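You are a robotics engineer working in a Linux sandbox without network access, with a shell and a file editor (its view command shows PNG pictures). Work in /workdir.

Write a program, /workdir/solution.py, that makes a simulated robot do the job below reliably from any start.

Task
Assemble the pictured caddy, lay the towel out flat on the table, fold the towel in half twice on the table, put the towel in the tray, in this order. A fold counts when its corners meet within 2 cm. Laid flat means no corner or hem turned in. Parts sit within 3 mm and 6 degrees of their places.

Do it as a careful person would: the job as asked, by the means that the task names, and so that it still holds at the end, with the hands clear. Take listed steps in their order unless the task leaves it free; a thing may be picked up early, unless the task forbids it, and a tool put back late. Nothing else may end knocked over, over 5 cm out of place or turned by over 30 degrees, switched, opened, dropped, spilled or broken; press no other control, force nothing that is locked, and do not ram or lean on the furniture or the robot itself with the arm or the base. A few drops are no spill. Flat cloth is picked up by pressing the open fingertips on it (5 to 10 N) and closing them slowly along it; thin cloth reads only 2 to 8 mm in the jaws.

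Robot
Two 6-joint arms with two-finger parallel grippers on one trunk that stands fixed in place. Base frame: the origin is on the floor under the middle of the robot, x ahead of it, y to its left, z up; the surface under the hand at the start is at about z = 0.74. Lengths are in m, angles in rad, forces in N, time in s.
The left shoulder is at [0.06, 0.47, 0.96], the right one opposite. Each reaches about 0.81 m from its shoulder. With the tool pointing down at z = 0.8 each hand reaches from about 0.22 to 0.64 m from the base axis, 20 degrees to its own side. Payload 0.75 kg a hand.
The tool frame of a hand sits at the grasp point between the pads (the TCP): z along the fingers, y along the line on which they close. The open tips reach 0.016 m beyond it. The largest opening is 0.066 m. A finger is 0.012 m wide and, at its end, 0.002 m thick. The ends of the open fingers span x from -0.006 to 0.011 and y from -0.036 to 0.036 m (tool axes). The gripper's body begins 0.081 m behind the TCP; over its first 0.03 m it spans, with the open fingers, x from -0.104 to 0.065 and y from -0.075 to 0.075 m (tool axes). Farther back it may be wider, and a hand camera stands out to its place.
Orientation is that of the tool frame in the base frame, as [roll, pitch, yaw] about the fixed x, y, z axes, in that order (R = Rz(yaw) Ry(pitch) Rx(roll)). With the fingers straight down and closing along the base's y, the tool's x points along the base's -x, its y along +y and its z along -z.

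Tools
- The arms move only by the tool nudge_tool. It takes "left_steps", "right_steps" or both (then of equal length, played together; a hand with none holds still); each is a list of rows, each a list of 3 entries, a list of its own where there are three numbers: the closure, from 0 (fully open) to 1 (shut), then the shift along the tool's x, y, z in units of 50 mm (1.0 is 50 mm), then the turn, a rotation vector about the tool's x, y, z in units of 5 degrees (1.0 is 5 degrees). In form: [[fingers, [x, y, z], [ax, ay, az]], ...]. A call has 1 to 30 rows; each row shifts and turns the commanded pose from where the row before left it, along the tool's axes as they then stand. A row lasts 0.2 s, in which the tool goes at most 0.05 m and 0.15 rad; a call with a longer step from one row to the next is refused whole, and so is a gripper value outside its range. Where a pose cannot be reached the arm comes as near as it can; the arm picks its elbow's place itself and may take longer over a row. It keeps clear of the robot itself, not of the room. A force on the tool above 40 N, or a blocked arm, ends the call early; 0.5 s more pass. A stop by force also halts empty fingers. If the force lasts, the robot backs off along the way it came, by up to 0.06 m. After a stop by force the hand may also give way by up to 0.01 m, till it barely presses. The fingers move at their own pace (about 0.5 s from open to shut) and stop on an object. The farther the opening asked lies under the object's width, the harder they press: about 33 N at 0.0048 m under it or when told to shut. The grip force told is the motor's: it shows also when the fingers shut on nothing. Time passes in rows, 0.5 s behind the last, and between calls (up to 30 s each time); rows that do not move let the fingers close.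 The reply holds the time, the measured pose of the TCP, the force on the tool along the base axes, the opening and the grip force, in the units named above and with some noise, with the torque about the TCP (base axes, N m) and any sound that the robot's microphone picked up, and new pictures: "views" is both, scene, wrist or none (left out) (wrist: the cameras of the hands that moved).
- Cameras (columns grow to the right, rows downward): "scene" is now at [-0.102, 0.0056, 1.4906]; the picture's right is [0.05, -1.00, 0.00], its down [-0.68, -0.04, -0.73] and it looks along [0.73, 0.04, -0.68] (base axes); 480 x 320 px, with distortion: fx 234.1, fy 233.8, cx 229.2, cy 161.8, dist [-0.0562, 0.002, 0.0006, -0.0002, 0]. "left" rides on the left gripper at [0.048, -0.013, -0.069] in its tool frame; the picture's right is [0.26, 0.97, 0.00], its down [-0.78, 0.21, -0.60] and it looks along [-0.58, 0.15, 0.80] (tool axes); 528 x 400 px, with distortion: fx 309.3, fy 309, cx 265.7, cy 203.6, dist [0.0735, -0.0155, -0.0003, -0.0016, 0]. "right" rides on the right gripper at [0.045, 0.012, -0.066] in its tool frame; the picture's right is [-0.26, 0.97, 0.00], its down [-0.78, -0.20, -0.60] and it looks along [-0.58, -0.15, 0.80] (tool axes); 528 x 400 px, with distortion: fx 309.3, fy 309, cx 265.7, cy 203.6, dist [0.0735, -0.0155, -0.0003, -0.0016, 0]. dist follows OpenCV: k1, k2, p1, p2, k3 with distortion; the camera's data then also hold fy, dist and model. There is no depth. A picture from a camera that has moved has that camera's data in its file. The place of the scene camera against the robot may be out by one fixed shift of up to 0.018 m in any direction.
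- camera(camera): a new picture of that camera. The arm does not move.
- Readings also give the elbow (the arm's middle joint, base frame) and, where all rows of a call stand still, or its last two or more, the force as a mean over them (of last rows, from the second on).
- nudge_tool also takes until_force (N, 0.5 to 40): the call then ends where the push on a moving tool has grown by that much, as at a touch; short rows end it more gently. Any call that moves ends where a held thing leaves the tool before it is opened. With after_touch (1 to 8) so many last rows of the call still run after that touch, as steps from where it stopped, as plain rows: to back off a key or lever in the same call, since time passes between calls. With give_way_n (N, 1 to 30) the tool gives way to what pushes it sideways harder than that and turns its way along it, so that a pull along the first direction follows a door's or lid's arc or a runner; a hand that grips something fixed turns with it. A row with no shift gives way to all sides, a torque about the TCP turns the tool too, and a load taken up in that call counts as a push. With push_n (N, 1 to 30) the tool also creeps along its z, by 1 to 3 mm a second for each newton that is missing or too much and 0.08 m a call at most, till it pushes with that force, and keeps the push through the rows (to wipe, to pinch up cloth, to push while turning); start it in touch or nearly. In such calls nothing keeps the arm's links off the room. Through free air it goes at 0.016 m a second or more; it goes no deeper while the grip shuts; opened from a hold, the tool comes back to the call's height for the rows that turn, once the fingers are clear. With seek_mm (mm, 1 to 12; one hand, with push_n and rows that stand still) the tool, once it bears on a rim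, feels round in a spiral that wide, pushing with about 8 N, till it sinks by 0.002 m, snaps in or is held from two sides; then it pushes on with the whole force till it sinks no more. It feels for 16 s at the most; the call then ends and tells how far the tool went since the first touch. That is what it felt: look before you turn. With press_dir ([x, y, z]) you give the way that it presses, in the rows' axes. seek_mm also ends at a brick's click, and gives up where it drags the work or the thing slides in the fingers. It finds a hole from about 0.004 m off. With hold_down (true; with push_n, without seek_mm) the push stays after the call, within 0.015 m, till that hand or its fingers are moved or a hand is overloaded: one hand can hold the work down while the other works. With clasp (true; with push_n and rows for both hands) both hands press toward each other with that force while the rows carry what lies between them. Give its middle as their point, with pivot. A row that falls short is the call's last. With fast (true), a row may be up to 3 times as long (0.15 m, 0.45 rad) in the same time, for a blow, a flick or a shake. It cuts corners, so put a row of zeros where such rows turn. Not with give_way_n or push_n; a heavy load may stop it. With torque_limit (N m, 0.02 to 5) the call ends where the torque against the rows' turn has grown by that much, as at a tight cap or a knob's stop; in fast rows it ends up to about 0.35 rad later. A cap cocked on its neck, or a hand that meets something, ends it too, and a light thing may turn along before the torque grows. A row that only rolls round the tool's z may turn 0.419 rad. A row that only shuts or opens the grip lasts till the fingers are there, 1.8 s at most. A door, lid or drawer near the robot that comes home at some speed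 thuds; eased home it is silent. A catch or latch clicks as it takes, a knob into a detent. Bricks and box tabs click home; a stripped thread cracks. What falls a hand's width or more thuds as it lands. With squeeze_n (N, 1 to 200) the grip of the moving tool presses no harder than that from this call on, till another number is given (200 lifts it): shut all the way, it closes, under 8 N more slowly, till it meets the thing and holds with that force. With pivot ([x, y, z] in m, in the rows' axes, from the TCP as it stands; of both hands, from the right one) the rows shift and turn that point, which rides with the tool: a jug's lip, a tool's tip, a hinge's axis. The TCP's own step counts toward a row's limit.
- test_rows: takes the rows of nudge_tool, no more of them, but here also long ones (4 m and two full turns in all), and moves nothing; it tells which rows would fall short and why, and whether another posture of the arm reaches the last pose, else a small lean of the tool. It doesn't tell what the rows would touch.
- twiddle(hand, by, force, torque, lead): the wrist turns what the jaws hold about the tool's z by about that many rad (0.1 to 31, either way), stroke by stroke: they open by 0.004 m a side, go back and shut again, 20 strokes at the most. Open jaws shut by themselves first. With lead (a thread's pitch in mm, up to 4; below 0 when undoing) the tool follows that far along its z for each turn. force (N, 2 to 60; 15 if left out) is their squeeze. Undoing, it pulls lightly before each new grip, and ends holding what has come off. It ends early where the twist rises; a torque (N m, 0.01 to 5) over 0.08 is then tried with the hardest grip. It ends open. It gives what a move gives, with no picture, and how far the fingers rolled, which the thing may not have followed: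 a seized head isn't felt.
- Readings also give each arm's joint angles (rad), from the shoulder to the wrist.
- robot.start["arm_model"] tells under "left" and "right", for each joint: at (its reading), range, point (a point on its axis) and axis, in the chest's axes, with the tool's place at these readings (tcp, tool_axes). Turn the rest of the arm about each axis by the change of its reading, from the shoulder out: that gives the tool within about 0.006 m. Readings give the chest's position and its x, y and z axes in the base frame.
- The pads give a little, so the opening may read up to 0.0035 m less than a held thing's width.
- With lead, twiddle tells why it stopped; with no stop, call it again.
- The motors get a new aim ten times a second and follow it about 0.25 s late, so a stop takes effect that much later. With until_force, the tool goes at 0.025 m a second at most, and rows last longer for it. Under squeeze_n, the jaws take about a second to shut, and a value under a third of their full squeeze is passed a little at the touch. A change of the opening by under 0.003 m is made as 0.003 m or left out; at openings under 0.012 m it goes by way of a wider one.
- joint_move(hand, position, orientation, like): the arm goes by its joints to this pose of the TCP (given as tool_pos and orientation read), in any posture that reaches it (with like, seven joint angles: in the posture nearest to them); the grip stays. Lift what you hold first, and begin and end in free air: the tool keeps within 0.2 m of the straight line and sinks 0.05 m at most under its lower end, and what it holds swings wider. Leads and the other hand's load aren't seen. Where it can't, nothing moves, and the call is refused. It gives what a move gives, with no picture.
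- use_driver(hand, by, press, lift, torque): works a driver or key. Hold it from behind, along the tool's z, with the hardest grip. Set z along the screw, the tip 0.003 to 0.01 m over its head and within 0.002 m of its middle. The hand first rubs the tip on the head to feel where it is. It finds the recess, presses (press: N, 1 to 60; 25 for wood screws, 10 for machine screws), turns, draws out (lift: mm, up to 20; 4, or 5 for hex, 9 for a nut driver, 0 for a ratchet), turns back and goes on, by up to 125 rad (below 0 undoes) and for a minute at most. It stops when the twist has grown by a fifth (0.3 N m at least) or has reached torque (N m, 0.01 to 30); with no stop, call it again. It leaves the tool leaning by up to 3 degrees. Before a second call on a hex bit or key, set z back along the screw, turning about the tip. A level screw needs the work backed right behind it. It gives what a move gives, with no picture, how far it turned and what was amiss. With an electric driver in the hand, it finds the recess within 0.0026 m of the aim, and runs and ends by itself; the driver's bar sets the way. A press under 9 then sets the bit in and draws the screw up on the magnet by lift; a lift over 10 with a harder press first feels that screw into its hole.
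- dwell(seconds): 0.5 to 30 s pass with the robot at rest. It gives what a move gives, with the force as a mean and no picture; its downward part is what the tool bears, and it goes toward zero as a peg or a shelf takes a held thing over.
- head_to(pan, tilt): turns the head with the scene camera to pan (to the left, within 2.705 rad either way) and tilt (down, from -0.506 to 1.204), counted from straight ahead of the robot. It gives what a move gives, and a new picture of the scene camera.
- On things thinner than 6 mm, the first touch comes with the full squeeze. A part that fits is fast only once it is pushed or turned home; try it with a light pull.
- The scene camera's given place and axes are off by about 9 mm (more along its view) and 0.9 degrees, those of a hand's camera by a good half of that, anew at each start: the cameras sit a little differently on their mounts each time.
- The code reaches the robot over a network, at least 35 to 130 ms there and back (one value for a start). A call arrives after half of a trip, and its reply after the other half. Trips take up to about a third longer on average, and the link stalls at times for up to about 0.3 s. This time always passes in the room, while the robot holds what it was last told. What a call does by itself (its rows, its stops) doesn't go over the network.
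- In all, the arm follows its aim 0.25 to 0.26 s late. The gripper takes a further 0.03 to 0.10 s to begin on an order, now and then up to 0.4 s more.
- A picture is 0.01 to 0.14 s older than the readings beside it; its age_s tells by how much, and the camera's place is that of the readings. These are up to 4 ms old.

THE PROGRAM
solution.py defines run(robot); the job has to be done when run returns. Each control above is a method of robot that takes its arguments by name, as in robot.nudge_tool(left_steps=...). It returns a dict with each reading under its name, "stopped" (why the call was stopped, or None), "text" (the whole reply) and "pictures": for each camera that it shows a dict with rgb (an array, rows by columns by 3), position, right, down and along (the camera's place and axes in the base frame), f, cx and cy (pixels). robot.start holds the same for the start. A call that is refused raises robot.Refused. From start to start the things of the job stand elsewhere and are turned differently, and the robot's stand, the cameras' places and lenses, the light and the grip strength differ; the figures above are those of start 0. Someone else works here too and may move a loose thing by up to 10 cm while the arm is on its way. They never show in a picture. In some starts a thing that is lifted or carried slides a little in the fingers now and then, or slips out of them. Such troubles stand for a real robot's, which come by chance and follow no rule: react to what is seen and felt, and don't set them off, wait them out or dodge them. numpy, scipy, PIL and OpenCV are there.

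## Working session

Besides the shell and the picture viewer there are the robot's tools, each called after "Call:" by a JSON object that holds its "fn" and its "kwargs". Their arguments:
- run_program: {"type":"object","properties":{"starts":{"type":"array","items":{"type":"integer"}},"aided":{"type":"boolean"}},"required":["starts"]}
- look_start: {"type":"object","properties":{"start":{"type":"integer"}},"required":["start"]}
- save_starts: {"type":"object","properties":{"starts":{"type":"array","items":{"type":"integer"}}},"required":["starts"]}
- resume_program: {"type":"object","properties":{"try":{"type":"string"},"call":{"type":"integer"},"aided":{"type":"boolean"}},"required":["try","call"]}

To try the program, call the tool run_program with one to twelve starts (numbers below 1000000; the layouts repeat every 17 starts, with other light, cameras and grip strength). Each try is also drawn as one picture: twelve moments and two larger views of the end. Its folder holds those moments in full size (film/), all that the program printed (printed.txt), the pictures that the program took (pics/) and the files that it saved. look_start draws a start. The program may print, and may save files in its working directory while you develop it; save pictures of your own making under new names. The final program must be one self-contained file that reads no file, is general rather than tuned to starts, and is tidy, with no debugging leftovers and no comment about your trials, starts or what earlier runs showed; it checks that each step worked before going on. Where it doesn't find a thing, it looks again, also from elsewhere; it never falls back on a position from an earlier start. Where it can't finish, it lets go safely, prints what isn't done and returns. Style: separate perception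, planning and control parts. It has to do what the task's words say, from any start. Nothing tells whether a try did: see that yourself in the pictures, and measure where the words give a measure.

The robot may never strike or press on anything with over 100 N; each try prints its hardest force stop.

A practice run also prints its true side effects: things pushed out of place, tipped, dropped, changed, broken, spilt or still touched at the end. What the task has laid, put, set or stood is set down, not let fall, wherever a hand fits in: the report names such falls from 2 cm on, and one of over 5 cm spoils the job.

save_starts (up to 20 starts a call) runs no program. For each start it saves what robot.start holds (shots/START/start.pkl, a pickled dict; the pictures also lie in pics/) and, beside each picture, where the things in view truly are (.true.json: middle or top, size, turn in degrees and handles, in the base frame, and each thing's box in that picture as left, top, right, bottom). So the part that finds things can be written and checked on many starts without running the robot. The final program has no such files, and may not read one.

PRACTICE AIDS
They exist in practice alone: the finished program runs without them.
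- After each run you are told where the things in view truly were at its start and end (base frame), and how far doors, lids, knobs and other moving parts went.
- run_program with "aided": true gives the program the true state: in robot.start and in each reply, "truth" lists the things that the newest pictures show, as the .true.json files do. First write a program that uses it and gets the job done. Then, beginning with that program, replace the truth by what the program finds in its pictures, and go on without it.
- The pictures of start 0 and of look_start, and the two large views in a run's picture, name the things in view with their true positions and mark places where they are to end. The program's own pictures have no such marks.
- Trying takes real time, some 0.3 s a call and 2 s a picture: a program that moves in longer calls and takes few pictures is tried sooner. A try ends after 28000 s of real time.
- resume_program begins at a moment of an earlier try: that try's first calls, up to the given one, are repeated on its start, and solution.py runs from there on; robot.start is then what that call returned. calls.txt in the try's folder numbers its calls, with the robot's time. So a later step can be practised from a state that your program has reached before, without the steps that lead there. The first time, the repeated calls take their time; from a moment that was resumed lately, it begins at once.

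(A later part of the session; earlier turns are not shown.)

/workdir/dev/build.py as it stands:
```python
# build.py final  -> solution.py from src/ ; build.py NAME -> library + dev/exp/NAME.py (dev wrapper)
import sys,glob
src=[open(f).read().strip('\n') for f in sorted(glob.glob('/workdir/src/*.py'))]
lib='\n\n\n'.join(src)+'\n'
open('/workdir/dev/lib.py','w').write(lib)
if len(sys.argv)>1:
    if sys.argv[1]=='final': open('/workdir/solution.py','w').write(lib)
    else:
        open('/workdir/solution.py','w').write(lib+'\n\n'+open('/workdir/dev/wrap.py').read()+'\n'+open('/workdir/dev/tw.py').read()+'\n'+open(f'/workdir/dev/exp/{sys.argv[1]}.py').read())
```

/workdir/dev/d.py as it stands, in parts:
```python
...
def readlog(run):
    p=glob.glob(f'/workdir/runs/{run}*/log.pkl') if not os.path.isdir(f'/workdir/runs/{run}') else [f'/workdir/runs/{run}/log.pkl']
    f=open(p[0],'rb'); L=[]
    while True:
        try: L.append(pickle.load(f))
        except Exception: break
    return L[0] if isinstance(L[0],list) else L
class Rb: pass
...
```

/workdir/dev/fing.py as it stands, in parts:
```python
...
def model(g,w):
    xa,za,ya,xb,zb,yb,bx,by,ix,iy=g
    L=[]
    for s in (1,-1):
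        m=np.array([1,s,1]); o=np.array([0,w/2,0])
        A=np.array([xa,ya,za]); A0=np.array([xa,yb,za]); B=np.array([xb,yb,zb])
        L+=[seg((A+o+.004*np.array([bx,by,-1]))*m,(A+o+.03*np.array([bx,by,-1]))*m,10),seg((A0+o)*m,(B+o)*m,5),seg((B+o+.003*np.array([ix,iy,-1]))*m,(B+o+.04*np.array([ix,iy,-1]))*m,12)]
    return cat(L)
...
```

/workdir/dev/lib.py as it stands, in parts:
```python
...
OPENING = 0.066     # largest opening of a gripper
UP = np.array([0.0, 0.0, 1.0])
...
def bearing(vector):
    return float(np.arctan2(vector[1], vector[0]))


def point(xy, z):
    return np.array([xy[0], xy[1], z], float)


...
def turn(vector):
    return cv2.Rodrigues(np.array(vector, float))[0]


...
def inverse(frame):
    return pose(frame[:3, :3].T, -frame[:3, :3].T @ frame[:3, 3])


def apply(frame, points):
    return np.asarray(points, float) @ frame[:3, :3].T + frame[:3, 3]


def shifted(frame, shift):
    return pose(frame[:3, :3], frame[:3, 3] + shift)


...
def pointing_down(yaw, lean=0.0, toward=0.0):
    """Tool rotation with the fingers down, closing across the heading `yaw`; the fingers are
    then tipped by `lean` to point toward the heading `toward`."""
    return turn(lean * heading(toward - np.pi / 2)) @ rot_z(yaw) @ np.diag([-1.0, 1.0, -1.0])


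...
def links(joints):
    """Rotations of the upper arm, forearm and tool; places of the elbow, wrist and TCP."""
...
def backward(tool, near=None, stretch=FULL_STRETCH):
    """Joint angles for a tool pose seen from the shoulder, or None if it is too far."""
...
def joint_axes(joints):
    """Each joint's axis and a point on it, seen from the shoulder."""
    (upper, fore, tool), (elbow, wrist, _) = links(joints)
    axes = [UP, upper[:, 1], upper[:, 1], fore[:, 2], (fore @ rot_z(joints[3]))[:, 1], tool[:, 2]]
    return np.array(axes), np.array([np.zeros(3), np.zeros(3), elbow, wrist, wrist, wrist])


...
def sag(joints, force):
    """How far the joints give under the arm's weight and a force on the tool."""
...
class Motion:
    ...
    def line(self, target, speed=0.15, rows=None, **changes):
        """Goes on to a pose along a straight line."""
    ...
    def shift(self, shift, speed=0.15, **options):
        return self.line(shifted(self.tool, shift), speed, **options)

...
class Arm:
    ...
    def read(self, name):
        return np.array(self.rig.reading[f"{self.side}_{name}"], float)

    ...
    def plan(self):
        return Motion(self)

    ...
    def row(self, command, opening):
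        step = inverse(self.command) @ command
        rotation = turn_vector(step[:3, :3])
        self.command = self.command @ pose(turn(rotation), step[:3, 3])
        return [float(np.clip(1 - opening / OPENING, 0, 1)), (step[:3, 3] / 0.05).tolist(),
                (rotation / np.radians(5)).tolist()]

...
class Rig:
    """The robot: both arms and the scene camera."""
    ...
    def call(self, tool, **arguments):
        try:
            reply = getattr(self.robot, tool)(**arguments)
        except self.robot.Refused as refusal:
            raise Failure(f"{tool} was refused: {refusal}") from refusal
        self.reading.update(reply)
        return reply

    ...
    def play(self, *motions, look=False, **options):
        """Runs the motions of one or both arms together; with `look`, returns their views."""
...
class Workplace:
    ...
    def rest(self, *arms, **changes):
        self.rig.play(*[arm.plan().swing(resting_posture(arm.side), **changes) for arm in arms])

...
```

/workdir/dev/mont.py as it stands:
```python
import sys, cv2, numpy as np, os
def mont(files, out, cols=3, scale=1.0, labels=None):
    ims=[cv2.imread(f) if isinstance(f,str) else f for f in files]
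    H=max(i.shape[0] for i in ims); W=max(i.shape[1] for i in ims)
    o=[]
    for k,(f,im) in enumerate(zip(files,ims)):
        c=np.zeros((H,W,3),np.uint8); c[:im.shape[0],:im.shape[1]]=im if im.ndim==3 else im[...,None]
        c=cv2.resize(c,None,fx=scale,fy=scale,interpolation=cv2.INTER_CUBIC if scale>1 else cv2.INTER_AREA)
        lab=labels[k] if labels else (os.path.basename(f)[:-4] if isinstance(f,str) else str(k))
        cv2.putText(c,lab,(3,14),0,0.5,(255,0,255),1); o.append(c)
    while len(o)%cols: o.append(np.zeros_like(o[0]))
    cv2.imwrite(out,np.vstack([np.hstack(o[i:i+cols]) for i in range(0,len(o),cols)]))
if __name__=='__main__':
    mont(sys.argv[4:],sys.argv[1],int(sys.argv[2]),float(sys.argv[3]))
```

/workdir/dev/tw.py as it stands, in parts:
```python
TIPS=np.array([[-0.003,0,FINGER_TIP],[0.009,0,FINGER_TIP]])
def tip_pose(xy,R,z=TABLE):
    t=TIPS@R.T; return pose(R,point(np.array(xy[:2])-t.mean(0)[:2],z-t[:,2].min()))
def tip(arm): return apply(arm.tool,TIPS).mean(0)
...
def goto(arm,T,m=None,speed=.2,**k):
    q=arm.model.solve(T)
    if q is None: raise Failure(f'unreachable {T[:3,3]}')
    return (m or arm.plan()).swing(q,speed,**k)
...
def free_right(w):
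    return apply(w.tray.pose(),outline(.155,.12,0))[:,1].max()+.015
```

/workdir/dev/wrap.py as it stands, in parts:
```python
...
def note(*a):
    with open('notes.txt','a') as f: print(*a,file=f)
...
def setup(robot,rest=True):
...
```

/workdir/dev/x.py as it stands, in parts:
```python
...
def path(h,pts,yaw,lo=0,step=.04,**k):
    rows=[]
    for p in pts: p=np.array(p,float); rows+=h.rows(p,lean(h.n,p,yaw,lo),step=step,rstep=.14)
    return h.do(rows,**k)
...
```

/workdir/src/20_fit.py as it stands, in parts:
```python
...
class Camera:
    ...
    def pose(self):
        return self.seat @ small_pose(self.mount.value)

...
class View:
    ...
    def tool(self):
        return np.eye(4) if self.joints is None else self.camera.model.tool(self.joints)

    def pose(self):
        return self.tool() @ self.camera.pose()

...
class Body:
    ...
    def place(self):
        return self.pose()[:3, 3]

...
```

```bash
cd /workdir && cat src/20_fit.py
```

```text
# ======================================================================================
# Perception: pictures, and fitting shapes of known size to their edges
# ======================================================================================

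FINE = 4  # searches that reach no more pixels than this go by any edge, wider ones by colour


def tones(rgb):
    """Per pixel: two log colour ratios, which hardly change with the light, and log brightness."""
    logs = np.log(rgb + 8)
    return np.dstack([logs[..., 0] - logs[..., 1], logs[..., 1] - logs[..., 2], logs.mean(2)])


def sample(image, pixels):
    pixels = np.asarray(pixels, np.float32)
    return cv2.remap(image, pixels[..., 0], pixels[..., 1], cv2.INTER_LINEAR,
                     borderMode=cv2.BORDER_REPLICATE)


def lookup(mask, pixels, outside=False):
    """The values of a mask at the pixels nearest to the given ones."""
    column, row = np.moveaxis(np.clip(np.round(pixels), -1, 9999).astype(int), -1, 0)
    inside = (column >= 0) & (row >= 0) & (column < mask.shape[1]) & (row < mask.shape[0])
    return np.where(inside, mask[row * inside, column * inside], outside)


def disc(radius):
    return cv2.getStructuringElement(cv2.MORPH_ELLIPSE, (2 * radius + 1, 2 * radius + 1))


def grown(mask, radius):
    return cv2.dilate(mask.astype(np.uint8), disc(radius)) > 0


def shrunk(mask, radius):
    return cv2.erode(mask.astype(np.uint8), disc(radius)) > 0


def fill_hull(image, pixels, value=1):
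    hull = cv2.convexHull(np.round(np.clip(pixels, -4000, 4000)).astype(np.int32))
    cv2.fillConvexPoly(image, hull, value)


class Camera:
    """A camera's lens, its colour cast and the error of its mount."""

    def __init__(self, picture, model=None, joints=None, width=None):
        self.model = model
        self.seat = stated_pose(picture)  # on the tool, or in the room for the scene camera
        self.mount = Unknown(0.02, 0.02, 0.02, 0.012, 0.012, 0.018)
        if model:
            self.seat, self.mount = inverse(model.tool(joints)) @ self.seat, model.mount
        self.focal = np.array([picture["f"], picture["fy"]])
        self.centre = np.array([picture["cx"], picture["cy"]])
        self.distortion = np.array(picture["dist"], float)
        self.wood = np.zeros(3, np.float32)
        self.wood = wood_tone(View(self, picture, joints, width))

    def pose(self):
        return self.seat @ small_pose(self.mount.value)

    def project(self, local):
        x, y = np.moveaxis(local[..., :2] / np.maximum(local[..., 2:], 1e-3), -1, 0)
        k1, k2, p1, p2, _ = self.distortion
        r2 = np.minimum(x * x + y * y, 2.5)
        gain = 1 + k1 * r2 + k2 * r2 * r2
        bent = [x * gain + 2 * p1 * x * y + p2 * (r2 + 2 * x * x),
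                y * gain + 2 * p2 * x * y + p1 * (r2 + 2 * y * y)]
        return np.stack(bent, -1) * self.focal + self.centre

    def rays(self, pixels):
        plain = (np.asarray(pixels, float).reshape(-1, 1, 2) - self.centre) / self.focal
        flat = cv2.undistortPoints(plain, np.eye(3), self.distortion).reshape(-1, 2)
        return unit(np.c_[flat, np.ones(len(flat))])


def stated_pose(picture):
    """The camera's pose as the robot reports it."""
    u, _, v = np.linalg.svd(np.column_stack([picture[k] for k in ("right", "down", "along")]))
    return pose(u @ v, picture["position"])


def finger_lines(camera_side, side):
    """The back, end and inner edge of one finger as its hand's camera sees them: three lines
    in the tool frame, with y counted from the pad."""
    if side == camera_side:
        corner, end, back = [9.8, 2.2, 13.4], [[9.8, 0.9, 13.4], [-0.3, 0.9, 13.9]], [0.193, 0.456, -1]
    else:
        corner, end, back = [8.9, 0.2, 15.3], [[8.9, -0.7, 15.3], [-1.4, -0.7, 15.1]], [0.221, 0.367, -1]
    corner, end, back, inner = np.array(corner), np.array(end), np.array(back), np.array([-0.345, 0.093, -1])
    return [np.array(line) * [1, side, 1] / 1000 for line in
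            ([corner + 30 * back, corner + 2 * back], end, [end[1] + 2 * inner, end[1] + 35 * inner])]


class View:
    """One picture. Its pose follows the calibration of the camera that took it."""

    def __init__(self, camera, picture, joints=None, width=None):
        self.camera, self.joints, self.width = camera, joints, width
        self.rgb = picture["rgb"]
        self.smooth = cv2.GaussianBlur(self.rgb.astype(np.float32), (0, 0), 0.8)
        self.tones = tones(self.smooth) - camera.wood
        self.clear = self.unhidden()

    def tool(self):
        return np.eye(4) if self.joints is None else self.camera.model.tool(self.joints)

    def pose(self):
        return self.tool() @ self.camera.pose()

    def eye(self):
        return self.pose()[:3, 3]

    def project(self, points):
        """Pixels of points in the base frame; those behind the camera land far outside."""
        local = apply(inverse(self.pose()), points)
        return np.where(local[..., 2:] > 0.005, self.camera.project(local), -1e4)

    def rays(self, pixels):
        return self.camera.rays(pixels) @ self.pose()[:3, :3].T

    def on_level(self, pixels, z):
        rays, eye = self.rays(pixels), self.eye()
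        return eye + rays * ((z - eye[2]) / np.minimum(rays[:, 2:], -1e-6))

    def unhidden(self):
        """Mask of the pixels that show neither the black arms nor this hand's fingers."""
        value = cv2.GaussianBlur(self.rgb.max(2), (0, 0), 1.0)
        dark = (value < 0.27 * np.percentile(value, 90)) & (self.tones[..., 0] > -0.5)
        hidden = grown(shrunk(dark, 2 if self.joints is None else 5), 2 if self.joints is None else 5)
        hidden = hidden.astype(np.uint8)
        if self.joints is not None:
            for side in (1, -1):
                back, end, inner = finger_lines(np.sign(self.camera.seat[1, 3]), side)
                points = np.vstack([back, end, inner, 2 * back[0] - back[1], 2 * inner[1] - inner[0]])
                fill_hull(hidden, self.project(apply(self.tool(), points + [0, side * self.width / 2, 0])))
        hidden[[0, 1, -1]] = hidden[:, [0, -1]] = 1
        return ~grown(hidden, 2 if self.joints is None else 4)

    def likeness(self, colour, tolerance):
        """From 1 where a pixel has this colour to 0 where it is far from it."""
        offset = (self.tones[..., :2] - np.float32(colour)) / tolerance
        return np.exp(-0.5 * (offset**2).sum(2))


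def wood_tone(view):
    """The colour of the table top in this picture: the commonest warm colour on it."""
    grid = np.stack(np.meshgrid(np.arange(0.33, 0.75, 0.005), np.arange(-0.9, 0.36, 0.005), [TABLE]), -1)
    pixels = view.project(grid.reshape(-1, 3))
    colours = sample(view.tones, pixels[lookup(view.clear, pixels)][None])[0, :, :2]
    centre = np.median(colours[colours[:, 0] > np.percentile(colours[:, 0], 70)], 0)
    for _ in range(4):
        centre = colours[np.linalg.norm(colours - centre, axis=1) < 0.1].mean(0)
    return np.float32([*centre, 0])


class Shape:
    """A thing's form: convex solids that make its outline, and rims that show inside it."""

    def __init__(self, colour, solids, rims=()):
        self.colour, self.solids, self.rims = colour, solids, rims

    def foreign(self, colours):
        """How unlike this thing some colours are; a thing without a colour is black."""
        if self.colour is None:
            return np.maximum(colours[..., 2], 4.0)
        return np.linalg.norm(colours[..., :2] - self.colour, axis=-1)


class Body:
    """A shape at a pose, in the room or (held) in the frame of the tool that looks at it."""

    RESTING = (1e-5, 1e-5, 0.3, 0.03, 0.03, 1e-6)
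    FREE = (0.15, 0.15, 0.3, 0.02, 0.02, 0.01)

    def __init__(self, shape, origin, spread=RESTING, held=False):
        self.shape, self.origin, self.held = shape, origin, held
        self.error = Unknown(*spread)
        self.support = 0.0

    def pose(self, view=None):
        frame = self.origin @ small_pose(self.error.value)
        return view.tool() @ frame if self.held and view else frame

    def fixed(self):
        return Body(self.shape, self.pose(), (1e-6,) * 6)

    def may_show(self, view):
        """Mask of the pixels at which this body can be seen."""
        return view.clear

    @property
    def place(self):
        return self.pose()[:3, 3]

    @property
    def yaw(self):
        return bearing(self.pose()[:3, 0])


class Finger(Body):
    """One finger of a hand, as seen by that hand's camera."""

    def __init__(self, view, side):
        lines = [line[::-side] for line in finger_lines(np.sign(view.camera.seat[1, 3]), side)]
        super().__init__(Shape(None, [], lines), np.eye(4), (0.003,) * 3 + (0.0002,) * 3, held=True)
        self.camera, self.side = view.camera, side

    def pose(self, view=None):
        return super().pose(view) @ pose(position=(0, self.side * view.width / 2, 0))

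    def may_show(self, view):
        return np.full(view.clear.shape, view.camera is self.camera)


def spaced(line, pixels, spacing):
    """Evenly spaced points along a line in space whose vertices show at these pixels."""
    run = np.r_[0, np.cumsum(np.minimum(np.linalg.norm(np.diff(pixels, axis=0), axis=1), 900))]
    stations = np.arange(spacing / 2, run[-1] - 0.5, spacing)
    return tuple(np.stack([np.interp(stations + ahead, run, c) for c in line.T], -1) for ahead in (0, 0.5))


class Edges:
    """The edges of one body that a view should show, and where they are found in it."""

    def __init__(self, view, body, others, spacing):
        self.view, self.body = view, body
        frame = body.pose(view)
        to_camera = inverse(view.pose()) @ frame
        cover = np.zeros(view.clear.shape, np.uint8)
        for other in others:
            if other is not body and self.covers(other):
                for solid in other.shape.solids:
                    pixels = view.project(apply(other.pose(view), solid))
                    if (pixels > -1e4).all():
                        fill_hull(cover, pixels)
        free = body.may_show(view) & ~grown(cover, 3)
        own = np.zeros_like(cover)
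        lines = [(line, False) for line in body.shape.rims]
        for solid in body.shape.solids:
            local = apply(to_camera, solid)
            if (local[:, 2] > 0.005).all():
                fill_hull(own, view.camera.project(local))
                order = cv2.convexHull(np.float32(local[:, :2] / local[:, 2:]), returnPoints=False)[:, 0]
                lines.append((solid[np.r_[order, order[0]]], True))
        if not body.shape.solids:
            lines = [(line, True) for line in body.shape.rims]
        found = [(np.zeros((0, 3)), np.zeros((0, 2)), np.zeros((0, 2)), np.zeros(0, bool))]
        for line, outline in lines:
            points, ahead = spaced(line, view.project(apply(frame, line)), spacing)
            pixels = view.project(apply(frame, points))
            along = unit(view.project(apply(frame, ahead)) - pixels)
            normals = np.c_[along[:, 1], -along[:, 0]]
            at_outline = ~lookup(own > 0, pixels + 2 * normals) | (not outline) & ~lookup(own > 0, pixels - 2 * normals)
            keep = lookup(free, pixels) & (at_outline == outline)
            found.append((points[keep], pixels[keep], normals[keep], np.full(keep.sum(), outline)))
        self.points, self.pixels, self.normals, self.outline = map(np.concatenate, zip(*found))
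        self.free = free

    def covers(self, other):
        """Whether the other body is the one in front where the two overlap in the picture."""
        if not (other.shape.solids and self.body.shape.solids):
            return not self.body.held
        view, eye = self.view, self.view.eye()
        ranges = []
        for body in (other, self.body):
            points = apply(body.pose(view), np.vstack(body.shape.solids))
            ranges.append((points[:, 2].min(), points[:, 2].max(), length(points.mean(0) - eye)))
        (low, high, far), (own_low, own_high, own_far) = ranges
        if low > own_low + 0.003 or own_low > low + 0.003:
            return low > own_low or (high > own_high + 0.003 and far < own_far)
        return high > own_high + 0.01 or far < own_far

    def search(self, reach):
        """Moves each point to the best edge within `reach` pixels across it."""
        self.weights = np.zeros(len(self.points))
        if not len(self.points):
            return self
        steps = np.arange(-reach - 1.5, reach + 1.6, 0.5)
        across = self.pixels[:, None] + steps[:, None] * self.normals[:, None]
        along = self.normals[:, None, ::-1] * [1, -1]
        if reach > FINE:
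            profile = sum(sample(self.view.tones, across + k * along) for k in (-1.5, 0, 1.5)) / 3
            foreign = self.body.shape.foreign(profile)
            change = (foreign[:, 2:] - foreign[:, :-2]) * self.outline[:, None]
        else:
            profile = sum(sample(self.view.smooth, across + k * along) for k in (-1.5, 0, 1.5))
            slope = (profile[:, 2:] - profile[:, :-2]) / (profile.mean((1, 2), keepdims=True) + 40)
            grey = slope.mean(2, keepdims=True)
            change = np.linalg.norm(0.4 * grey + 1.2 * (slope - grey), axis=2)
        before, middle, after = change[:, :-2], change[:, 1:-1], change[:, 2:]
        steps, across = steps[2:-2], across[:, 2:-2]
        peaks = (middle > before) & (middle >= after) & (middle > 0.015) & lookup(self.free, across)
        merit = peaks * np.sqrt(np.clip(middle, 0, 0.15)) * np.exp(-0.8 * (steps / reach)**2)
        best = np.arange(len(merit)), merit.argmax(1)
        bend = np.minimum(before[best] - 2 * middle[best] + after[best], -1e-6)
        offset = steps[best[1]] + np.clip(0.25 * (before[best] - after[best]) / bend, -0.25, 0.25)
        self.pixels = self.pixels + offset[:, None] * self.normals
        self.weights = peaks[best] * np.clip(middle[best] / 0.06, 0, 1)
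        return self

    def relative(self):
        return inverse(self.view.pose()) @ self.body.pose(self.view)

    def residuals(self):
        seen = self.view.camera.project(apply(self.relative(), self.points))
        return ((seen - self.pixels) * self.normals).sum(1)

    def slopes(self, unknowns):
        """Derivatives of the residuals by the numbers in these unknowns."""
        camera, relative, step = self.view.camera, self.relative(), 1e-5
        local = apply(relative, self.points)
        seen = camera.project(local)
        pull = np.stack([((camera.project(local + step * axis) - seen) * self.normals).sum(1)
                         for axis in np.eye(3)], 1) / step
        back = inverse(relative)
        involved = [self.body.error, camera.mount] + (camera.model.unknowns if camera.model else [])
        twists = []
        for unknown in unknowns:
            for i in range(len(unknown.value)):
                motion = np.eye(4)
                if unknown in involved:
                    unknown.value[i] += step
                    motion = self.relative() @ back
                    unknown.value[i] -= step
                twists.append([motion[2, 1], motion[0, 2], motion[1, 0], *motion[:3, 3]])
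        return np.c_[np.cross(local, pull), pull] @ np.array(twists).T / step


def fit(views, bodies, reaches, others=(), calibrate=()):
    """Moves the bodies, and the unknowns in `calibrate`, till their edges lie on those in the
    views. Each body's `support` then tells the share of its edges that was found there."""
    unknowns = [body.error for body in bodies] + list(calibrate)
    spread = np.concatenate([unknown.spread for unknown in unknowns])
    everything = list(bodies) + list(others)
    for reach in reaches:
        spacing = 5 if reach <= 6 else 9
        matches = [Edges(view, body, everything, spacing).search(reach) for view in views for body in bodies]
        useful = [edges for edges in matches if edges.weights.any()]
        if not useful:
            break
        slopes = np.vstack([edges.slopes(unknowns) for edges in useful]) * spread
        weights = np.concatenate([edges.weights for edges in useful])
        residuals = np.concatenate([edges.residuals() for edges in useful])
        values = np.concatenate([unknown.value for unknown in unknowns]) / spread
        noise, change = max(reach / 4, 0.6), np.zeros(len(values))
        for scale in (2 * noise, 1.5 * noise, noise, noise):
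            trust = weights / (1 + ((residuals + slopes @ change) / scale)**2) / (2 * noise)**2
            change = -np.linalg.solve(slopes.T @ (slopes * trust[:, None]) + np.eye(len(values)),
                                      slopes.T @ (trust * residuals) + values)
        for unknown, part in zip(unknowns, np.split(change * spread, np.cumsum([len(u.value) for u in unknowns]))):
            unknown.value += part
    for body in bodies:
        own = [edges for edges in matches if edges.body is body and len(edges.points)]
        hits = [(np.abs(edges.residuals()) < 1.3) & (edges.weights > 0) for edges in own]
        hits = np.concatenate(hits + [np.zeros(5, bool)])
        body.support = float(hits.mean())
    return matches
```

```bash
cd /workdir && cat src/22_things.py; cat runs/009_start0/notes.txt | head -60
```

```text
# ======================================================================================
# Perception: the rigid things
# ======================================================================================

WOOD, WHITE = (0.0, 0.0), (-0.2, -0.27)  # colours, counted from that of the table top
TEAL, OLIVE, YELLOW = (-0.95, -0.18), (-0.27, 0.2), (-0.12, 0.11)


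def outline(half_x, half_y, z, radius=0.0, x=0.0):
    """A level, closed line: a rectangle with rounded corners, or a circle."""
    points = []
    for quarter, (sx, sy) in enumerate(((1, 1), (-1, 1), (-1, -1), (1, -1))):
        for angle in (quarter + np.linspace(0, 1, 9 if radius else 1)) * np.pi / 2:
            points.append([x + sx * (half_x - radius), sy * (half_y - radius), z] + radius * heading(angle))
    return np.array(points + points[:1])


def circle(radius, z, x=0.0):
    return outline(radius, radius, z, radius, x)


def prism(half_x, half_y, low, high, radius=0.0, x=0.0):
    return np.vstack([outline(half_x, half_y, z, radius, x) for z in (low, high)])


def rounded_box(half_x, half_y, height, bevel, radius=None):
    """A box whose level edges are rounded by `bevel`, and its upright ones by `radius`."""
    rings = []
    for angle in np.linspace(0, np.pi / 2, 4):
        inset, rise = bevel * (1 - np.cos(angle)), bevel * (1 - np.sin(angle))
        rings.append(prism(half_x - inset, half_y - inset, rise, height - rise, (radius or bevel) - inset + 1e-5))
    return np.vstack(rings)


TRAY_SIZE, TRAY_FLOOR = np.array([0.31, 0.24, 0.029]), 0.004
TRAY = Shape(WHITE, [rounded_box(0.155, 0.12, TRAY_SIZE[2], 0.002, 0.02)])
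BOARD_HEIGHT = 0.008
BOARD = Shape(YELLOW, [rounded_box(0.095, 0.09, 0.009, 0.0034, 0.008)])
CADDY_FLOOR, CADDY_TOP, WELL_X, RING_X = 0.0145, 0.0215, -0.0347, 0.0477
CADDY = Shape(WHITE,
              [rounded_box(0.0817, 0.038, CADDY_FLOOR, 0.0034), prism(0.0464, 0.035, CADDY_FLOOR, CADDY_TOP, x=WELL_X),
               prism(0.031, 0.031, CADDY_FLOOR, CADDY_TOP, 0.031, RING_X)],
              [outline(0.0414, 0.03, CADDY_TOP, x=WELL_X), outline(0.0464, 0.035, CADDY_TOP, x=WELL_X),
               circle(0.0275, CADDY_TOP, RING_X), circle(0.031, CADDY_TOP, RING_X)])
CUP = Shape(TEAL, [prism(0.026, 0.026, 0, 0.05, 0.026)], [circle(0.026, 0.05), circle(0.023, 0.05)])
SOAP = Shape(OLIVE, [rounded_box(0.0337, 0.022, 0.024, 0.004)])
GRID = Shape(WHITE, [prism(0.039, 0.028, 0.0188, 0.0198)],
             [np.array([[x, -0.024, 0.0198], [x, 0.024, 0.0198]]) for x in np.arange(-0.033, 0.034, 0.006)])
TABLE_EDGE = Shape(WOOD, [], [np.linspace([0.0, 0.0, 0.0], [0.0, -1.0, 0.0], 40)])


class Chart:
    """A map of a part of the table, seen from straight above."""

    def __init__(self, low, high, cell):
        self.low, self.cell = np.array(low[:2], float), cell
        xs, ys = (np.arange(a, b, cell) for a, b in zip(low[:2], high[:2]))
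        self.xy = np.stack(np.meshgrid(xs, ys, indexing="ij"), -1)
        self.shape = self.xy.shape[:2]

    def cells(self, points):
        """Column and row of points."""
        return ((np.asarray(points)[..., :2] - self.low) / self.cell)[..., ::-1]

    def places(self, cells):
        return np.asarray(cells, float)[..., ::-1] * self.cell + self.low

    def pixels(self, view, z):
        return view.project(np.dstack([self.xy, np.full(self.shape, z)]))

    def merge(self, views, images, z):
        """The mean of what the views' images show at height z, and how many views show it."""
        total, count = np.zeros(self.shape, np.float32), np.zeros(self.shape, np.float32)
        for view, image in zip(views, images):
            pixels = self.pixels(view, z)
            seen = lookup(view.clear, pixels)
            total += seen * sample(image.astype(np.float32), pixels)
            count += seen
        return total / np.maximum(count, 1), count

    def match(self, evidence, line, yaws, margin):
        """Where a footprint fits best, with evidence inside it and none in a margin round it.
        Returns the score (1 at best), the place and the yaw."""
        half = int((np.linalg.norm(line[:, :2], axis=1).max() + margin) / self.cell) + 2
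        best = (-np.inf, None, None)
        for yaw in yaws:
            inside = np.zeros((2 * half + 1,) * 2, np.uint8)
            fill_hull(inside, (line @ rot_z(yaw).T)[:, 1::-1] / self.cell + half)
            rim = grown(inside, round(margin / self.cell)) & (inside == 0)
            template = np.float32(inside / inside.sum() - rim / rim.sum()) / 2
            scores = cv2.filter2D(np.float32(evidence), -1, template, borderType=cv2.BORDER_CONSTANT)
            _, score, _, cell = cv2.minMaxLoc(scores)
            if score > best[0]:
                best = (score, self.places(cell), yaw)
        return best


def whiteness(view):
    """0 on the wood, 1 on white and grey things."""
    return np.clip(view.tones[..., :2] @ np.float32(WHITE) / np.dot(WHITE, WHITE), 0, 1)


def spot(views, chart, images, line, z, yaws, margin):
    """A first guess at a thing's place, from images that are 1 on it and 0 elsewhere."""
    share, count = chart.merge(views, images, z)
    return chart.match((2 * share - 1) * (count > 0), line, yaws, margin)


def spot_tray(views):
    chart = Chart((0.2, -0.7), (0.85, 0.35), 0.005)
    images = [view.likeness(WHITE, 0.11) > 0.5 for view in views]
    score, xy, yaw = spot(views, chart, images, outline(0.155, 0.12, 0), TABLE + 0.02,
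                          np.radians(np.arange(-90, 90, 4)), 0.02)
    return Body(TRAY, pose(rot_z(yaw), point(xy, TABLE))) if score > 0.4 else None


def spot_table_edges(views):
    """The near and the left edge of the table, as bodies whose x axis points off the table."""
    chart = Chart((0.1, -0.8), (0.75, 0.85), 0.004)
    share, count = chart.merge(views, [view.likeness(WOOD, 0.11) > 0.5 for view in views], TABLE)
    wood, ys = (2 * share - 1) * (count > 0), chart.xy[0, :, 1]
    near = np.argmin(np.cumsum(wood[:, ys < 0.3].mean(1)))
    left = np.argmax(np.cumsum(np.where(ys < 0.15, 1, wood[near:].mean(0) - 0.01)))
    x, y = chart.xy[near, left]
    spread = (1e-5, 1e-5, 0.03, 0.03, 1e-5, 1e-6)
    return (Body(TABLE_EDGE, pose(rot_z(np.pi), (x, y - 1.04, TABLE)), spread),
            Body(TABLE_EDGE, pose(rot_z(np.pi / 2), (x + 0.04, y, TABLE)), spread))
cal [0.87, 0.99, 0.91]
start # 27 t 86.3 corners [[0.548, 0.221, 0.741], [0.428, 0.112, 0.752], [0.526, 0.19, 0.797], [0.526, 0.414, 0.741]] open 0.25 top 0.818 sides [0.162 0.133 0.231 0.194]
corner 3
 hover err [0.3 0.9 2.1] [0.6 0.2 2.1] [-1.3 -0.2 -1.1]
 down [ 1.1 -0.1  3.7] [ 0.  -0.6  2.1]
 shut [0.5 0.3 2.7] [ 4.8 -0.8  0.9] 0.0
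A 0.03 0.012 left width 0.0 tip [0.5248 0.4029 0.7724]
miss # 35 t 107.0 corners [[0.548, 0.221, 0.741], [0.428, 0.112, 0.752], [0.526, 0.19, 0.797], [0.532, 0.418, 0.741]] open 0.26 top 0.818 sides [0.162 0.133 0.235 0.198]
 hover err [0.5 0.9 1.9] [-0.3  0.1  1.4] [ 2.1 -0.2 -1.3]
 down [0.9 0.6 3.9] [-1.2 -0.5  2.9]
 shut [-0.3  1.   2.7] [ 5.9 -1.4  0.1] 0.0019
A 0.045 0.02 left width 0.0019 tip [0.5289 0.3998 0.7724]
lifted # 42 t 119.8 corners [[0.548, 0.222, 0.741], [0.428, 0.112, 0.752], [0.529, 0.193, 0.79], [0.528, 0.397, 0.758]] open 0.25 top 0.819 sides [0.163 0.135 0.206 0.177]
hung # 45 t 127.9 corners [[0.293, 0.033, 0.88], [0.336, -0.038, 0.791], [0.272, 0.003, 1.04], [0.325, 0.032, 1.285]] open 0.12 top 1.316 sides [0.122 0.26  0.252 0.406]
trail # 47 t 132.7 corners [[0.503, 0.168, 0.742], [0.385, -0.018, 0.745], [0.539, 0.082, 0.812], [0.586, 0.114, 1.057]] open 0.18 top 1.092 sides [0.221 0.196 0.252 0.33 ]
 hover err [ 1.4 -0.6  5.7] [0.3 0.6 2.3] [11.5 12.6 -1.5]
 down [1.2 1.4 7. ] [3.7 4.  2.1]
 shut [-0.2  0.   4.7] [ 7.3 10.1 -0.4] 0.0
C 0.03 0.012 right width 0.0 tip [ 0.3956 -0.0101  0.7744]
miss # 55 t 150.7 corners [[0.503, 0.168, 0.742], [0.385, -0.018, 0.745], [0.528, 0.081, 0.812], [0.585, 0.113, 1.057]] open 0.18 top 1.092 sides [0.221 0.187 0.254 0.33 ]
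 hover err [1.6 0.8 5. ] [-1.2  0.3 -0.6] [10.5 13.1 -2.8]
 down [-0.6 -0.6  3.3] [-14.1 -19.    2.7]
 shut [-1.  -1.5  1.3] [-0.7 -0.8  0.6] 0.0
C 0.045 0.02 right width 0.0 tip [ 0.4002 -0.0092  0.7674]
miss # 63 t 169.0 corners [[0.503, 0.168, 0.743], [0.388, -0.017, 0.742], [0.528, 0.081, 0.813], [0.585, 0.113, 1.058]] open 0.18 top 1.092 sides [0.219 0.186 0.254 0.33 ]
 hover err [1.8 2.2 8.5] [0.4 1.  5.1] [-7.7 -8.8  1.1]
 down [0.4 0.4 2.9] [3.1 3.6 0.6]
 shut [-0.7 -0.7  0.6] [ 6.9 10.   2.4] 0.0
C 0.045 0.035 right width 0.0 tip [0.416  0.0014 0.7675]
miss # 71 t 183.6 corners [[0.505, 0.169, 0.743], [0.381, -0.026, 0.742], [0.529, 0.081, 0.813], [0.585, 0.113, 1.058]] open 0.18 top 1.093 sides [0.232 0.196 0.253 0.33 ]
both # 72 t 183.6 corners [[0.505, 0.169, 0.743], [0.381, -0.026, 0.742], [0.529, 0.081, 0.813], [0.585, 0.113, 1.058]] open 0.18 top 1.093 sides [0.232 0.196 0.253 0.33 ]
stretched # 74 t 188.6 corners [[0.386, 0.315, 0.741], [0.343, 0.109, 0.741], [0.193, 0.385, 0.797], [0.283, 0.438, 1.015]] open 0.31 top 1.051 sides [0.21  0.32  0.242 0.318]
[-1.   0.4 -1.9] [-4.  -6.4 -5.9] 0.0019 0.0
laid # 76 t 193.2 corners [[0.39, 0.315, 0.741], [0.34, 0.11, 0.741], [0.304, 0.424, 0.743], [0.582, 0.436, 0.773]] open 0.41 top 0.816 sides [0.211 0.316 0.28  0.23 ]
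0.0019 0.0
wall 541 cpu 6
```

View /workdir/start0/pics/000_scene.png

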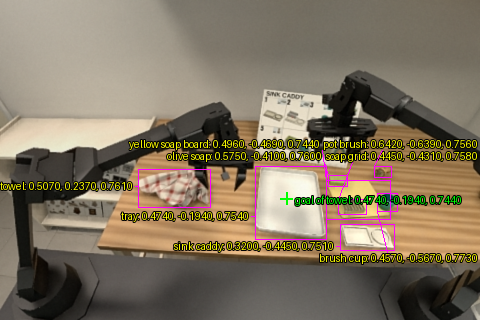

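```bash
cd /workdir/dev && cat > an5.py <<'E'
from d import *
L=readlog(sys.argv[1]); side=sys.argv[2]; a,b=int(sys.argv[3]),int(sys.argv[4])
cmd=None
for i,(n,k,r) in enumerate(L):
    if n=='joint_move' and k['hand']==side: cmd=pose(Rotation.from_euler('xyz',k['orientation']).as_matrix(),k['position'])
    rows=k.get(side+'_steps') if n=='nudge_tool' else None
    zs=[]
    if rows and cmd is not None:
        for g,s,w in rows:
            cmd=cmd@pose(turn(np.radians(5)*np.array(w)),np.array(s)*.05); zs.append(cmd[2,3])
    if rows and a<=i<=b: print(i,r['t'],'cmd z',(np.array(zs[-9:])*1000).round(0),'read',r[side+'_tool_pos'],r[side+'_ft_force'],r.get(side+'_mean force'),r[side+'_grip_width'])
E
python an5.py 009_start0 left 27 42; python - <<'E'
import sys; sys.path.insert(0,'/workdir/dev')
from d import *
L=readlog('009_start0'); print(L[32][2]['text'][:1500])
E
```

```text
28 94.7 cmd z [910. 874. 836. 812. 792. 773. 773. 773. 783.] read [0.5313, 0.4036, 0.7719] [4.7, 0.0, -1.1] None 0.0294
29 96.2 cmd z [777. 777. 777. 783.] read [0.5315, 0.4032, 0.7719] [0.6, 1.0, 0.5] None 0.0294
30 97.6 cmd z [777. 777. 777. 783.] read [0.5311, 0.4029, 0.7717] [1.3, -0.2, -0.2] None 0.0294
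31 99.1 cmd z [777. 777. 777. 783.] read [0.5316, 0.4029, 0.7719] [-1.3, -0.2, -1.1] None 0.0294
32 101.3 cmd z [775. 770. 765. 768. 765. 765. 765. 765.] read [0.5322, 0.4026, 0.7615] [0.0, -0.6, 2.1] [-0.77, 0.17, 2.69] 0.0294
33 105.2 cmd z [769. 769. 769. 769. 769. 769. 769. 769. 769.] read [0.5316, 0.403, 0.7605] [4.8, -0.8, 0.9] [6.52, -0.61, 0.66] 0.0
34 107.0 cmd z [774. 800. 815. 815. 815. 804.] read [0.5313, 0.403, 0.7902] [5.5, -0.8, -2.0] None 0.0
36 109.5 cmd z [828. 852. 812. 793. 773. 773. 773. 784.] read [0.5365, 0.3996, 0.7717] [-0.4, -0.8, -0.9] None 0.045
37 110.9 cmd z [773. 773. 773. 784.] read [0.5345, 0.3996, 0.7706] [-6.5, 1.0, -0.8] None 0.045
38 112.4 cmd z [778. 778. 778. 784.] read [0.5357, 0.3988, 0.7712] [2.1, -0.2, -1.3] None 0.045
39 114.6 cmd z [775. 770. 766. 769. 766. 766. 766. 766.] read [0.537, 0.3993, 0.7617] [-1.2, -0.5, 2.9] [-0.59, -0.15, 2.53] 0.045
40 117.9 cmd z [769. 769. 769. 769. 769. 769. 769. 769. 769.] read [0.5358, 0.3997, 0.7605] [5.9, -1.4, 0.1] [7.1, -1.32, 0.73] 0.0019
41 119.8 cmd z [774. 800. 815. 815. 815. 804.] read [0.5355, 0.3999, 0.7902] [4.3, -0.2, -2.3] None 0.0019
t: 101.3
left_tool_pos: [0.5322, 0.4026, 0.7615]
left_orientation: [3.131, 0.028, 3.025]
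left_ft_force: [0.0, -0.6, 2.1]
left_mean force: [-0.77, 0.17, 2.69]
left_torque: [-0.06, -0.05, 0.01]
left_grip_width: 0.0294
left_gripper_force: 0.1
left_joint angles: [0.147, 0.702, 0.0, 1.553, -0.016, 0.86, 0.038]
left_elbow: [0.2971, 0.435, 1.151]
right_tool_pos: [0.1973, -0.5638, 1.163]
right_orientation: [3.14, 0.281, 2.545]
right_ft_force: [1.7, -0.4, 0.9]
right_mean force: [2.02, -1.31, 0.46]
right_torque: [-0.01, 0.06, 0.02]
right_grip_width: 0.0659
right_gripper_force: 0.1
right_joint angles: [-0.604, -0.74, 0.0, 1.85, 0.003, 1.751, -0.007]
right_elbow: [-0.0699, -0.3801, 1.2222]
left joints allow a turn about the tool's z of: [2.967, -2.967]
chest position: [-0.0, 0.0002, 0.96]
chest axes: [[1.0, 0.0, 0.0], [0.0, 1.0, 0.0], [0.0, 0.0, 1.0]]
head pan, tilt: [0.054, 0.754]
```

```bash
cd /workdir/dev && cat > an6.py <<'E'
from d import *
D=[]
for run in ['009_start0','009_start3','009_start8','008_start0','008_start3','008_start8','008_start13']:
  if not glob.glob('/workdir/runs/'+run): continue
  L=readlog(run); r0=Rb(); r0.start=L[0][2]; rig=Rig(r0)
  for side in ('left','right'):
    arm=getattr(rig,side); cmd=None
    for i,(n,k,r) in enumerate(L):
        rig.reading.update(r)
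        if n=='joint_move' and k['hand']==side: cmd=pose(Rotation.from_euler('xyz',k['orientation']).as_matrix(),k['position'])
        rows=k.get(side+'_steps') if n=='nudge_tool' else None
        if rows and cmd is not None:
            for g,s,w in rows: cmd=cmd@pose(turn(np.radians(5)*np.array(w)),np.array(s)*.05)
            if len(rows)==30: continue
            q=arm.joints; qc=backward(inverse(arm.model.shoulder)@cmd,q,.605)
            if qc is None: continue
            F=arm.read('ft_force'); M=arm.read('torque'); ax,pv=joint_axes(q); tcp=links(q)[1][2]
            tau=((np.cross(tcp-pv,F)+M)*ax).sum(1)
            D.append(np.r_[q-qc,tau,sag(q,0*UP)])
D=np.array(D); print(len(D))
for j in range(6):
    A=np.c_[D[:,6+j],D[:,12+j]]; x=np.linalg.lstsq(A,D[:,j],rcond=None)[0]; print(j,'mrad/Nm',x[0]*1000,'sagscale',x[1],'res',np.std(D[:,j]-A@x)*1000,'before',np.std(D[:,j]-D[:,12+j])*1000,'tau sd',D[:,6+j].std())
E
python an6.py; ls /workdir/runs
```

```text
259
0 mrad/Nm 0.08504704235757389 sagscale 0.0 res 4.213637472034611 before 4.213943555858206 tau sd 0.6432053800728904
1 mrad/Nm 0.4761951144511741 sagscale 0.7579744726558769 res 7.9053036060339785 before 8.60780273958118 tau sd 1.1241882015757223
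2 mrad/Nm 0.3417164377464625 sagscale 1.291330743152402 res 8.656579925325659 before 8.677375701907563 tau sd 2.0279720523905715
3 mrad/Nm 2.238200159655863 sagscale 2.476332630133151 res 4.3200609828870915 before 4.666622751732618 tau sd 0.22401834116253813
4 mrad/Nm 0.7322571210813966 sagscale 1.1994240043508821 res 4.949683702150766 before 5.071308596913608 tau sd 1.4835761228686744
5 mrad/Nm 1.0848189614858414 sagscale 2.842886180060948e-22 res 6.51080785487329 before 6.51106834005976 tau sd 0.032556024629853464
002_start0
003_start0
004_start5
005_start0
006_start0
006_start1
006_start15
006_start4
007_start0
007_start10
007_start18
007_start8
008_start0
008_start13
008_start3
008_start8
009_start0
009_start13
009_start3
009_start8
```

```bash
cd /workdir/dev && cat > exp/p1.py <<'E'
def raw(arm,rows,**k):
    return arm.rig.call('nudge_tool',**{arm.side+'_steps':rows},**k)
def st(arm,tag):
    r=arm.rig.reading; note(tag,'t',r['t'],'tip',(tip(arm)*1000).round(1),'low',(apply(arm.tool,TIPS)[:,2].min()*1000).round(1),'read z',r[arm.side+'_tool_pos'][2],'F',r[arm.side+'_ft_force'],r.get(arm.side+'_mean force'),'w',arm.width,r['stopped'])
@guarded
def run(robot):
    rig,w=setup(robot); L,R=rig.left,rig.right; y0=free_right(w); xn=w.near_edge.place[0]
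    for arm,xy,lean in ((L,(xn+.04,y0+.06),0),(L,(xn+.04,.3),0),(R,(xn+.04,y0+.03),.5)):
        T=tip_pose(xy,pointing_down(bearing(point(xy,0)-arm.model.shoulder[:3,3]),lean,bearing(point(xy,0)-arm.model.shoulder[:3,3])))
        rig.play(goto(arm,shifted(T,.07*UP),opening=.03).line(shifted(T,.012*UP),.1)); st(arm,'hover')
        for i in range(10):
            c=shifted(arm.command,-.004*UP); row=arm.row(c,.03); raw(arm,[row]+[[row[0],[0,0,0],[0,0,0]]]*2); st(arm,f'cmd -{4*i+4}')
            if arm.read('ft_force')[2]>18: break
        rig.play(arm.plan().line(shifted(T,.03*UP),.1).line(shifted(T,.008*UP),.05)); st(arm,'hover2')
        z=[[1-.03/OPENING,[0,0,0],[0,0,0]]]; dn=(arm.tool[:3,:3].T@-UP).tolist()
        raw(arm,z*8,push_n=6,press_dir=dn); st(arm,'push'); note(rig.reading['text'][:200].replace('\n','|'))
        raw(arm,z*4+[[g,[0,0,0],[0,0,0]] for g in np.linspace(1-.03/OPENING,1,6)],push_n=6,press_dir=dn); st(arm,'push+shut')
        raw(arm,[[1,(-np.array(dn)*.4).tolist(),[0,0,0]]]*2); st(arm,'lift')
        arm.command=None; rig.play(arm.plan().shift(.1*UP)); w.rest(arm)
E
python build.py p1
```

```text
(no output)
```

Call:
{"fn": "run_program", "kwargs": {"starts": [0,8]}}

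```text
start 0: the program ran to its end; ended at 98 s after 47 calls; force stops 0; side effects: none; picture: runs/010_start0/film.png
truly, at the start (base frame, m): sink caddy middle [0.32, -0.445, 0.751], turned -92.0 degrees; soap grid middle [0.445, -0.431, 0.758], turned -84.0 degrees; brush cup middle [0.457, -0.567, 0.773], turned 96.0 degrees; olive soap middle [0.575, -0.41, 0.76], turned -93.0 degrees; pot brush middle [0.642, -0.639, 0.756], turned 52.0 degrees; towel middle [0.507, 0.237, 0.761], its own corners [[0.552, 0.225, 0.741], [0.433, 0.115, 0.752], [0.53, 0.194, 0.797], [0.53, 0.418, 0.741]], 25% lying open; table top [0.645, -0.41, 0.74], turned 90.0 degrees; towel tray top [0.474, -0.194, 0.744], turned -96.0 degrees; tray middle [0.474, -0.194, 0.754], turned -96.0 degrees; yellow soap board middle [0.496, -0.469, 0.744], turned -84.0 degrees
truly, at the end (base frame, m): sink caddy middle [0.32, -0.445, 0.751], turned -92.0 degrees; soap grid middle [0.445, -0.431, 0.758], turned -84.0 degrees; brush cup middle [0.457, -0.567, 0.773], turned 96.0 degrees; olive soap middle [0.575, -0.41, 0.76], turned -93.0 degrees; pot brush middle [0.642, -0.639, 0.756], turned 52.0 degrees; towel middle [0.507, 0.237, 0.761], its own corners [[0.552, 0.225, 0.741], [0.433, 0.115, 0.752], [0.53, 0.194, 0.797], [0.53, 0.418, 0.741]], 25% lying open; table top [0.645, -0.41, 0.74], turned 90.0 degrees; towel tray top [0.474, -0.194, 0.744], turned -96.0 degrees

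start 8: the program ran to its end; ended at 97 s after 49 calls; force stops 0; side effects: none; picture: runs/010_start8/film.png
truly, at the start (base frame, m): sink caddy middle [0.325, -0.493, 0.751], turned -61.0 degrees; soap grid middle [0.505, -0.4, 0.758], turned -91.0 degrees; brush cup middle [0.461, -0.481, 0.773], turned -91.0 degrees; olive soap middle [0.598, -0.413, 0.76], turned -176.0 degrees; pot brush middle [0.555, -0.483, 0.79], turned -91.0 degrees; towel middle [0.501, 0.326, 0.759], its own corners [[0.527, 0.235, 0.741], [0.399, 0.288, 0.774], [0.463, 0.361, 0.747], [0.683, 0.432, 0.741]], 28% lying open; table top [0.645, -0.36, 0.74], turned 90.0 degrees; towel tray top [0.476, -0.14, 0.744], turned -80.0 degrees; tray middle [0.476, -0.14, 0.754], turned -80.0 degrees; yellow soap board middle [0.509, -0.424, 0.744], turned -91.0 degrees
truly, at the end (base frame, m): sink caddy middle [0.325, -0.493, 0.751], turned -61.0 degrees; soap grid middle [0.505, -0.4, 0.758], turned -91.0 degrees; brush cup middle [0.461, -0.481, 0.773], turned -91.0 degrees; olive soap middle [0.598, -0.413, 0.76], turned -176.0 degrees; pot brush middle [0.555, -0.483, 0.79], turned -91.0 degrees; towel middle [0.501, 0.326, 0.759], its own corners [[0.527, 0.235, 0.741], [0.399, 0.288, 0.774], [0.463, 0.361, 0.747], [0.683, 0.432, 0.741]], 28% lying open; table top [0.645, -0.36, 0.74], turned 90.0 degrees; towel tray top [0.476, -0.14, 0.744], turned -80.0 degrees
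```

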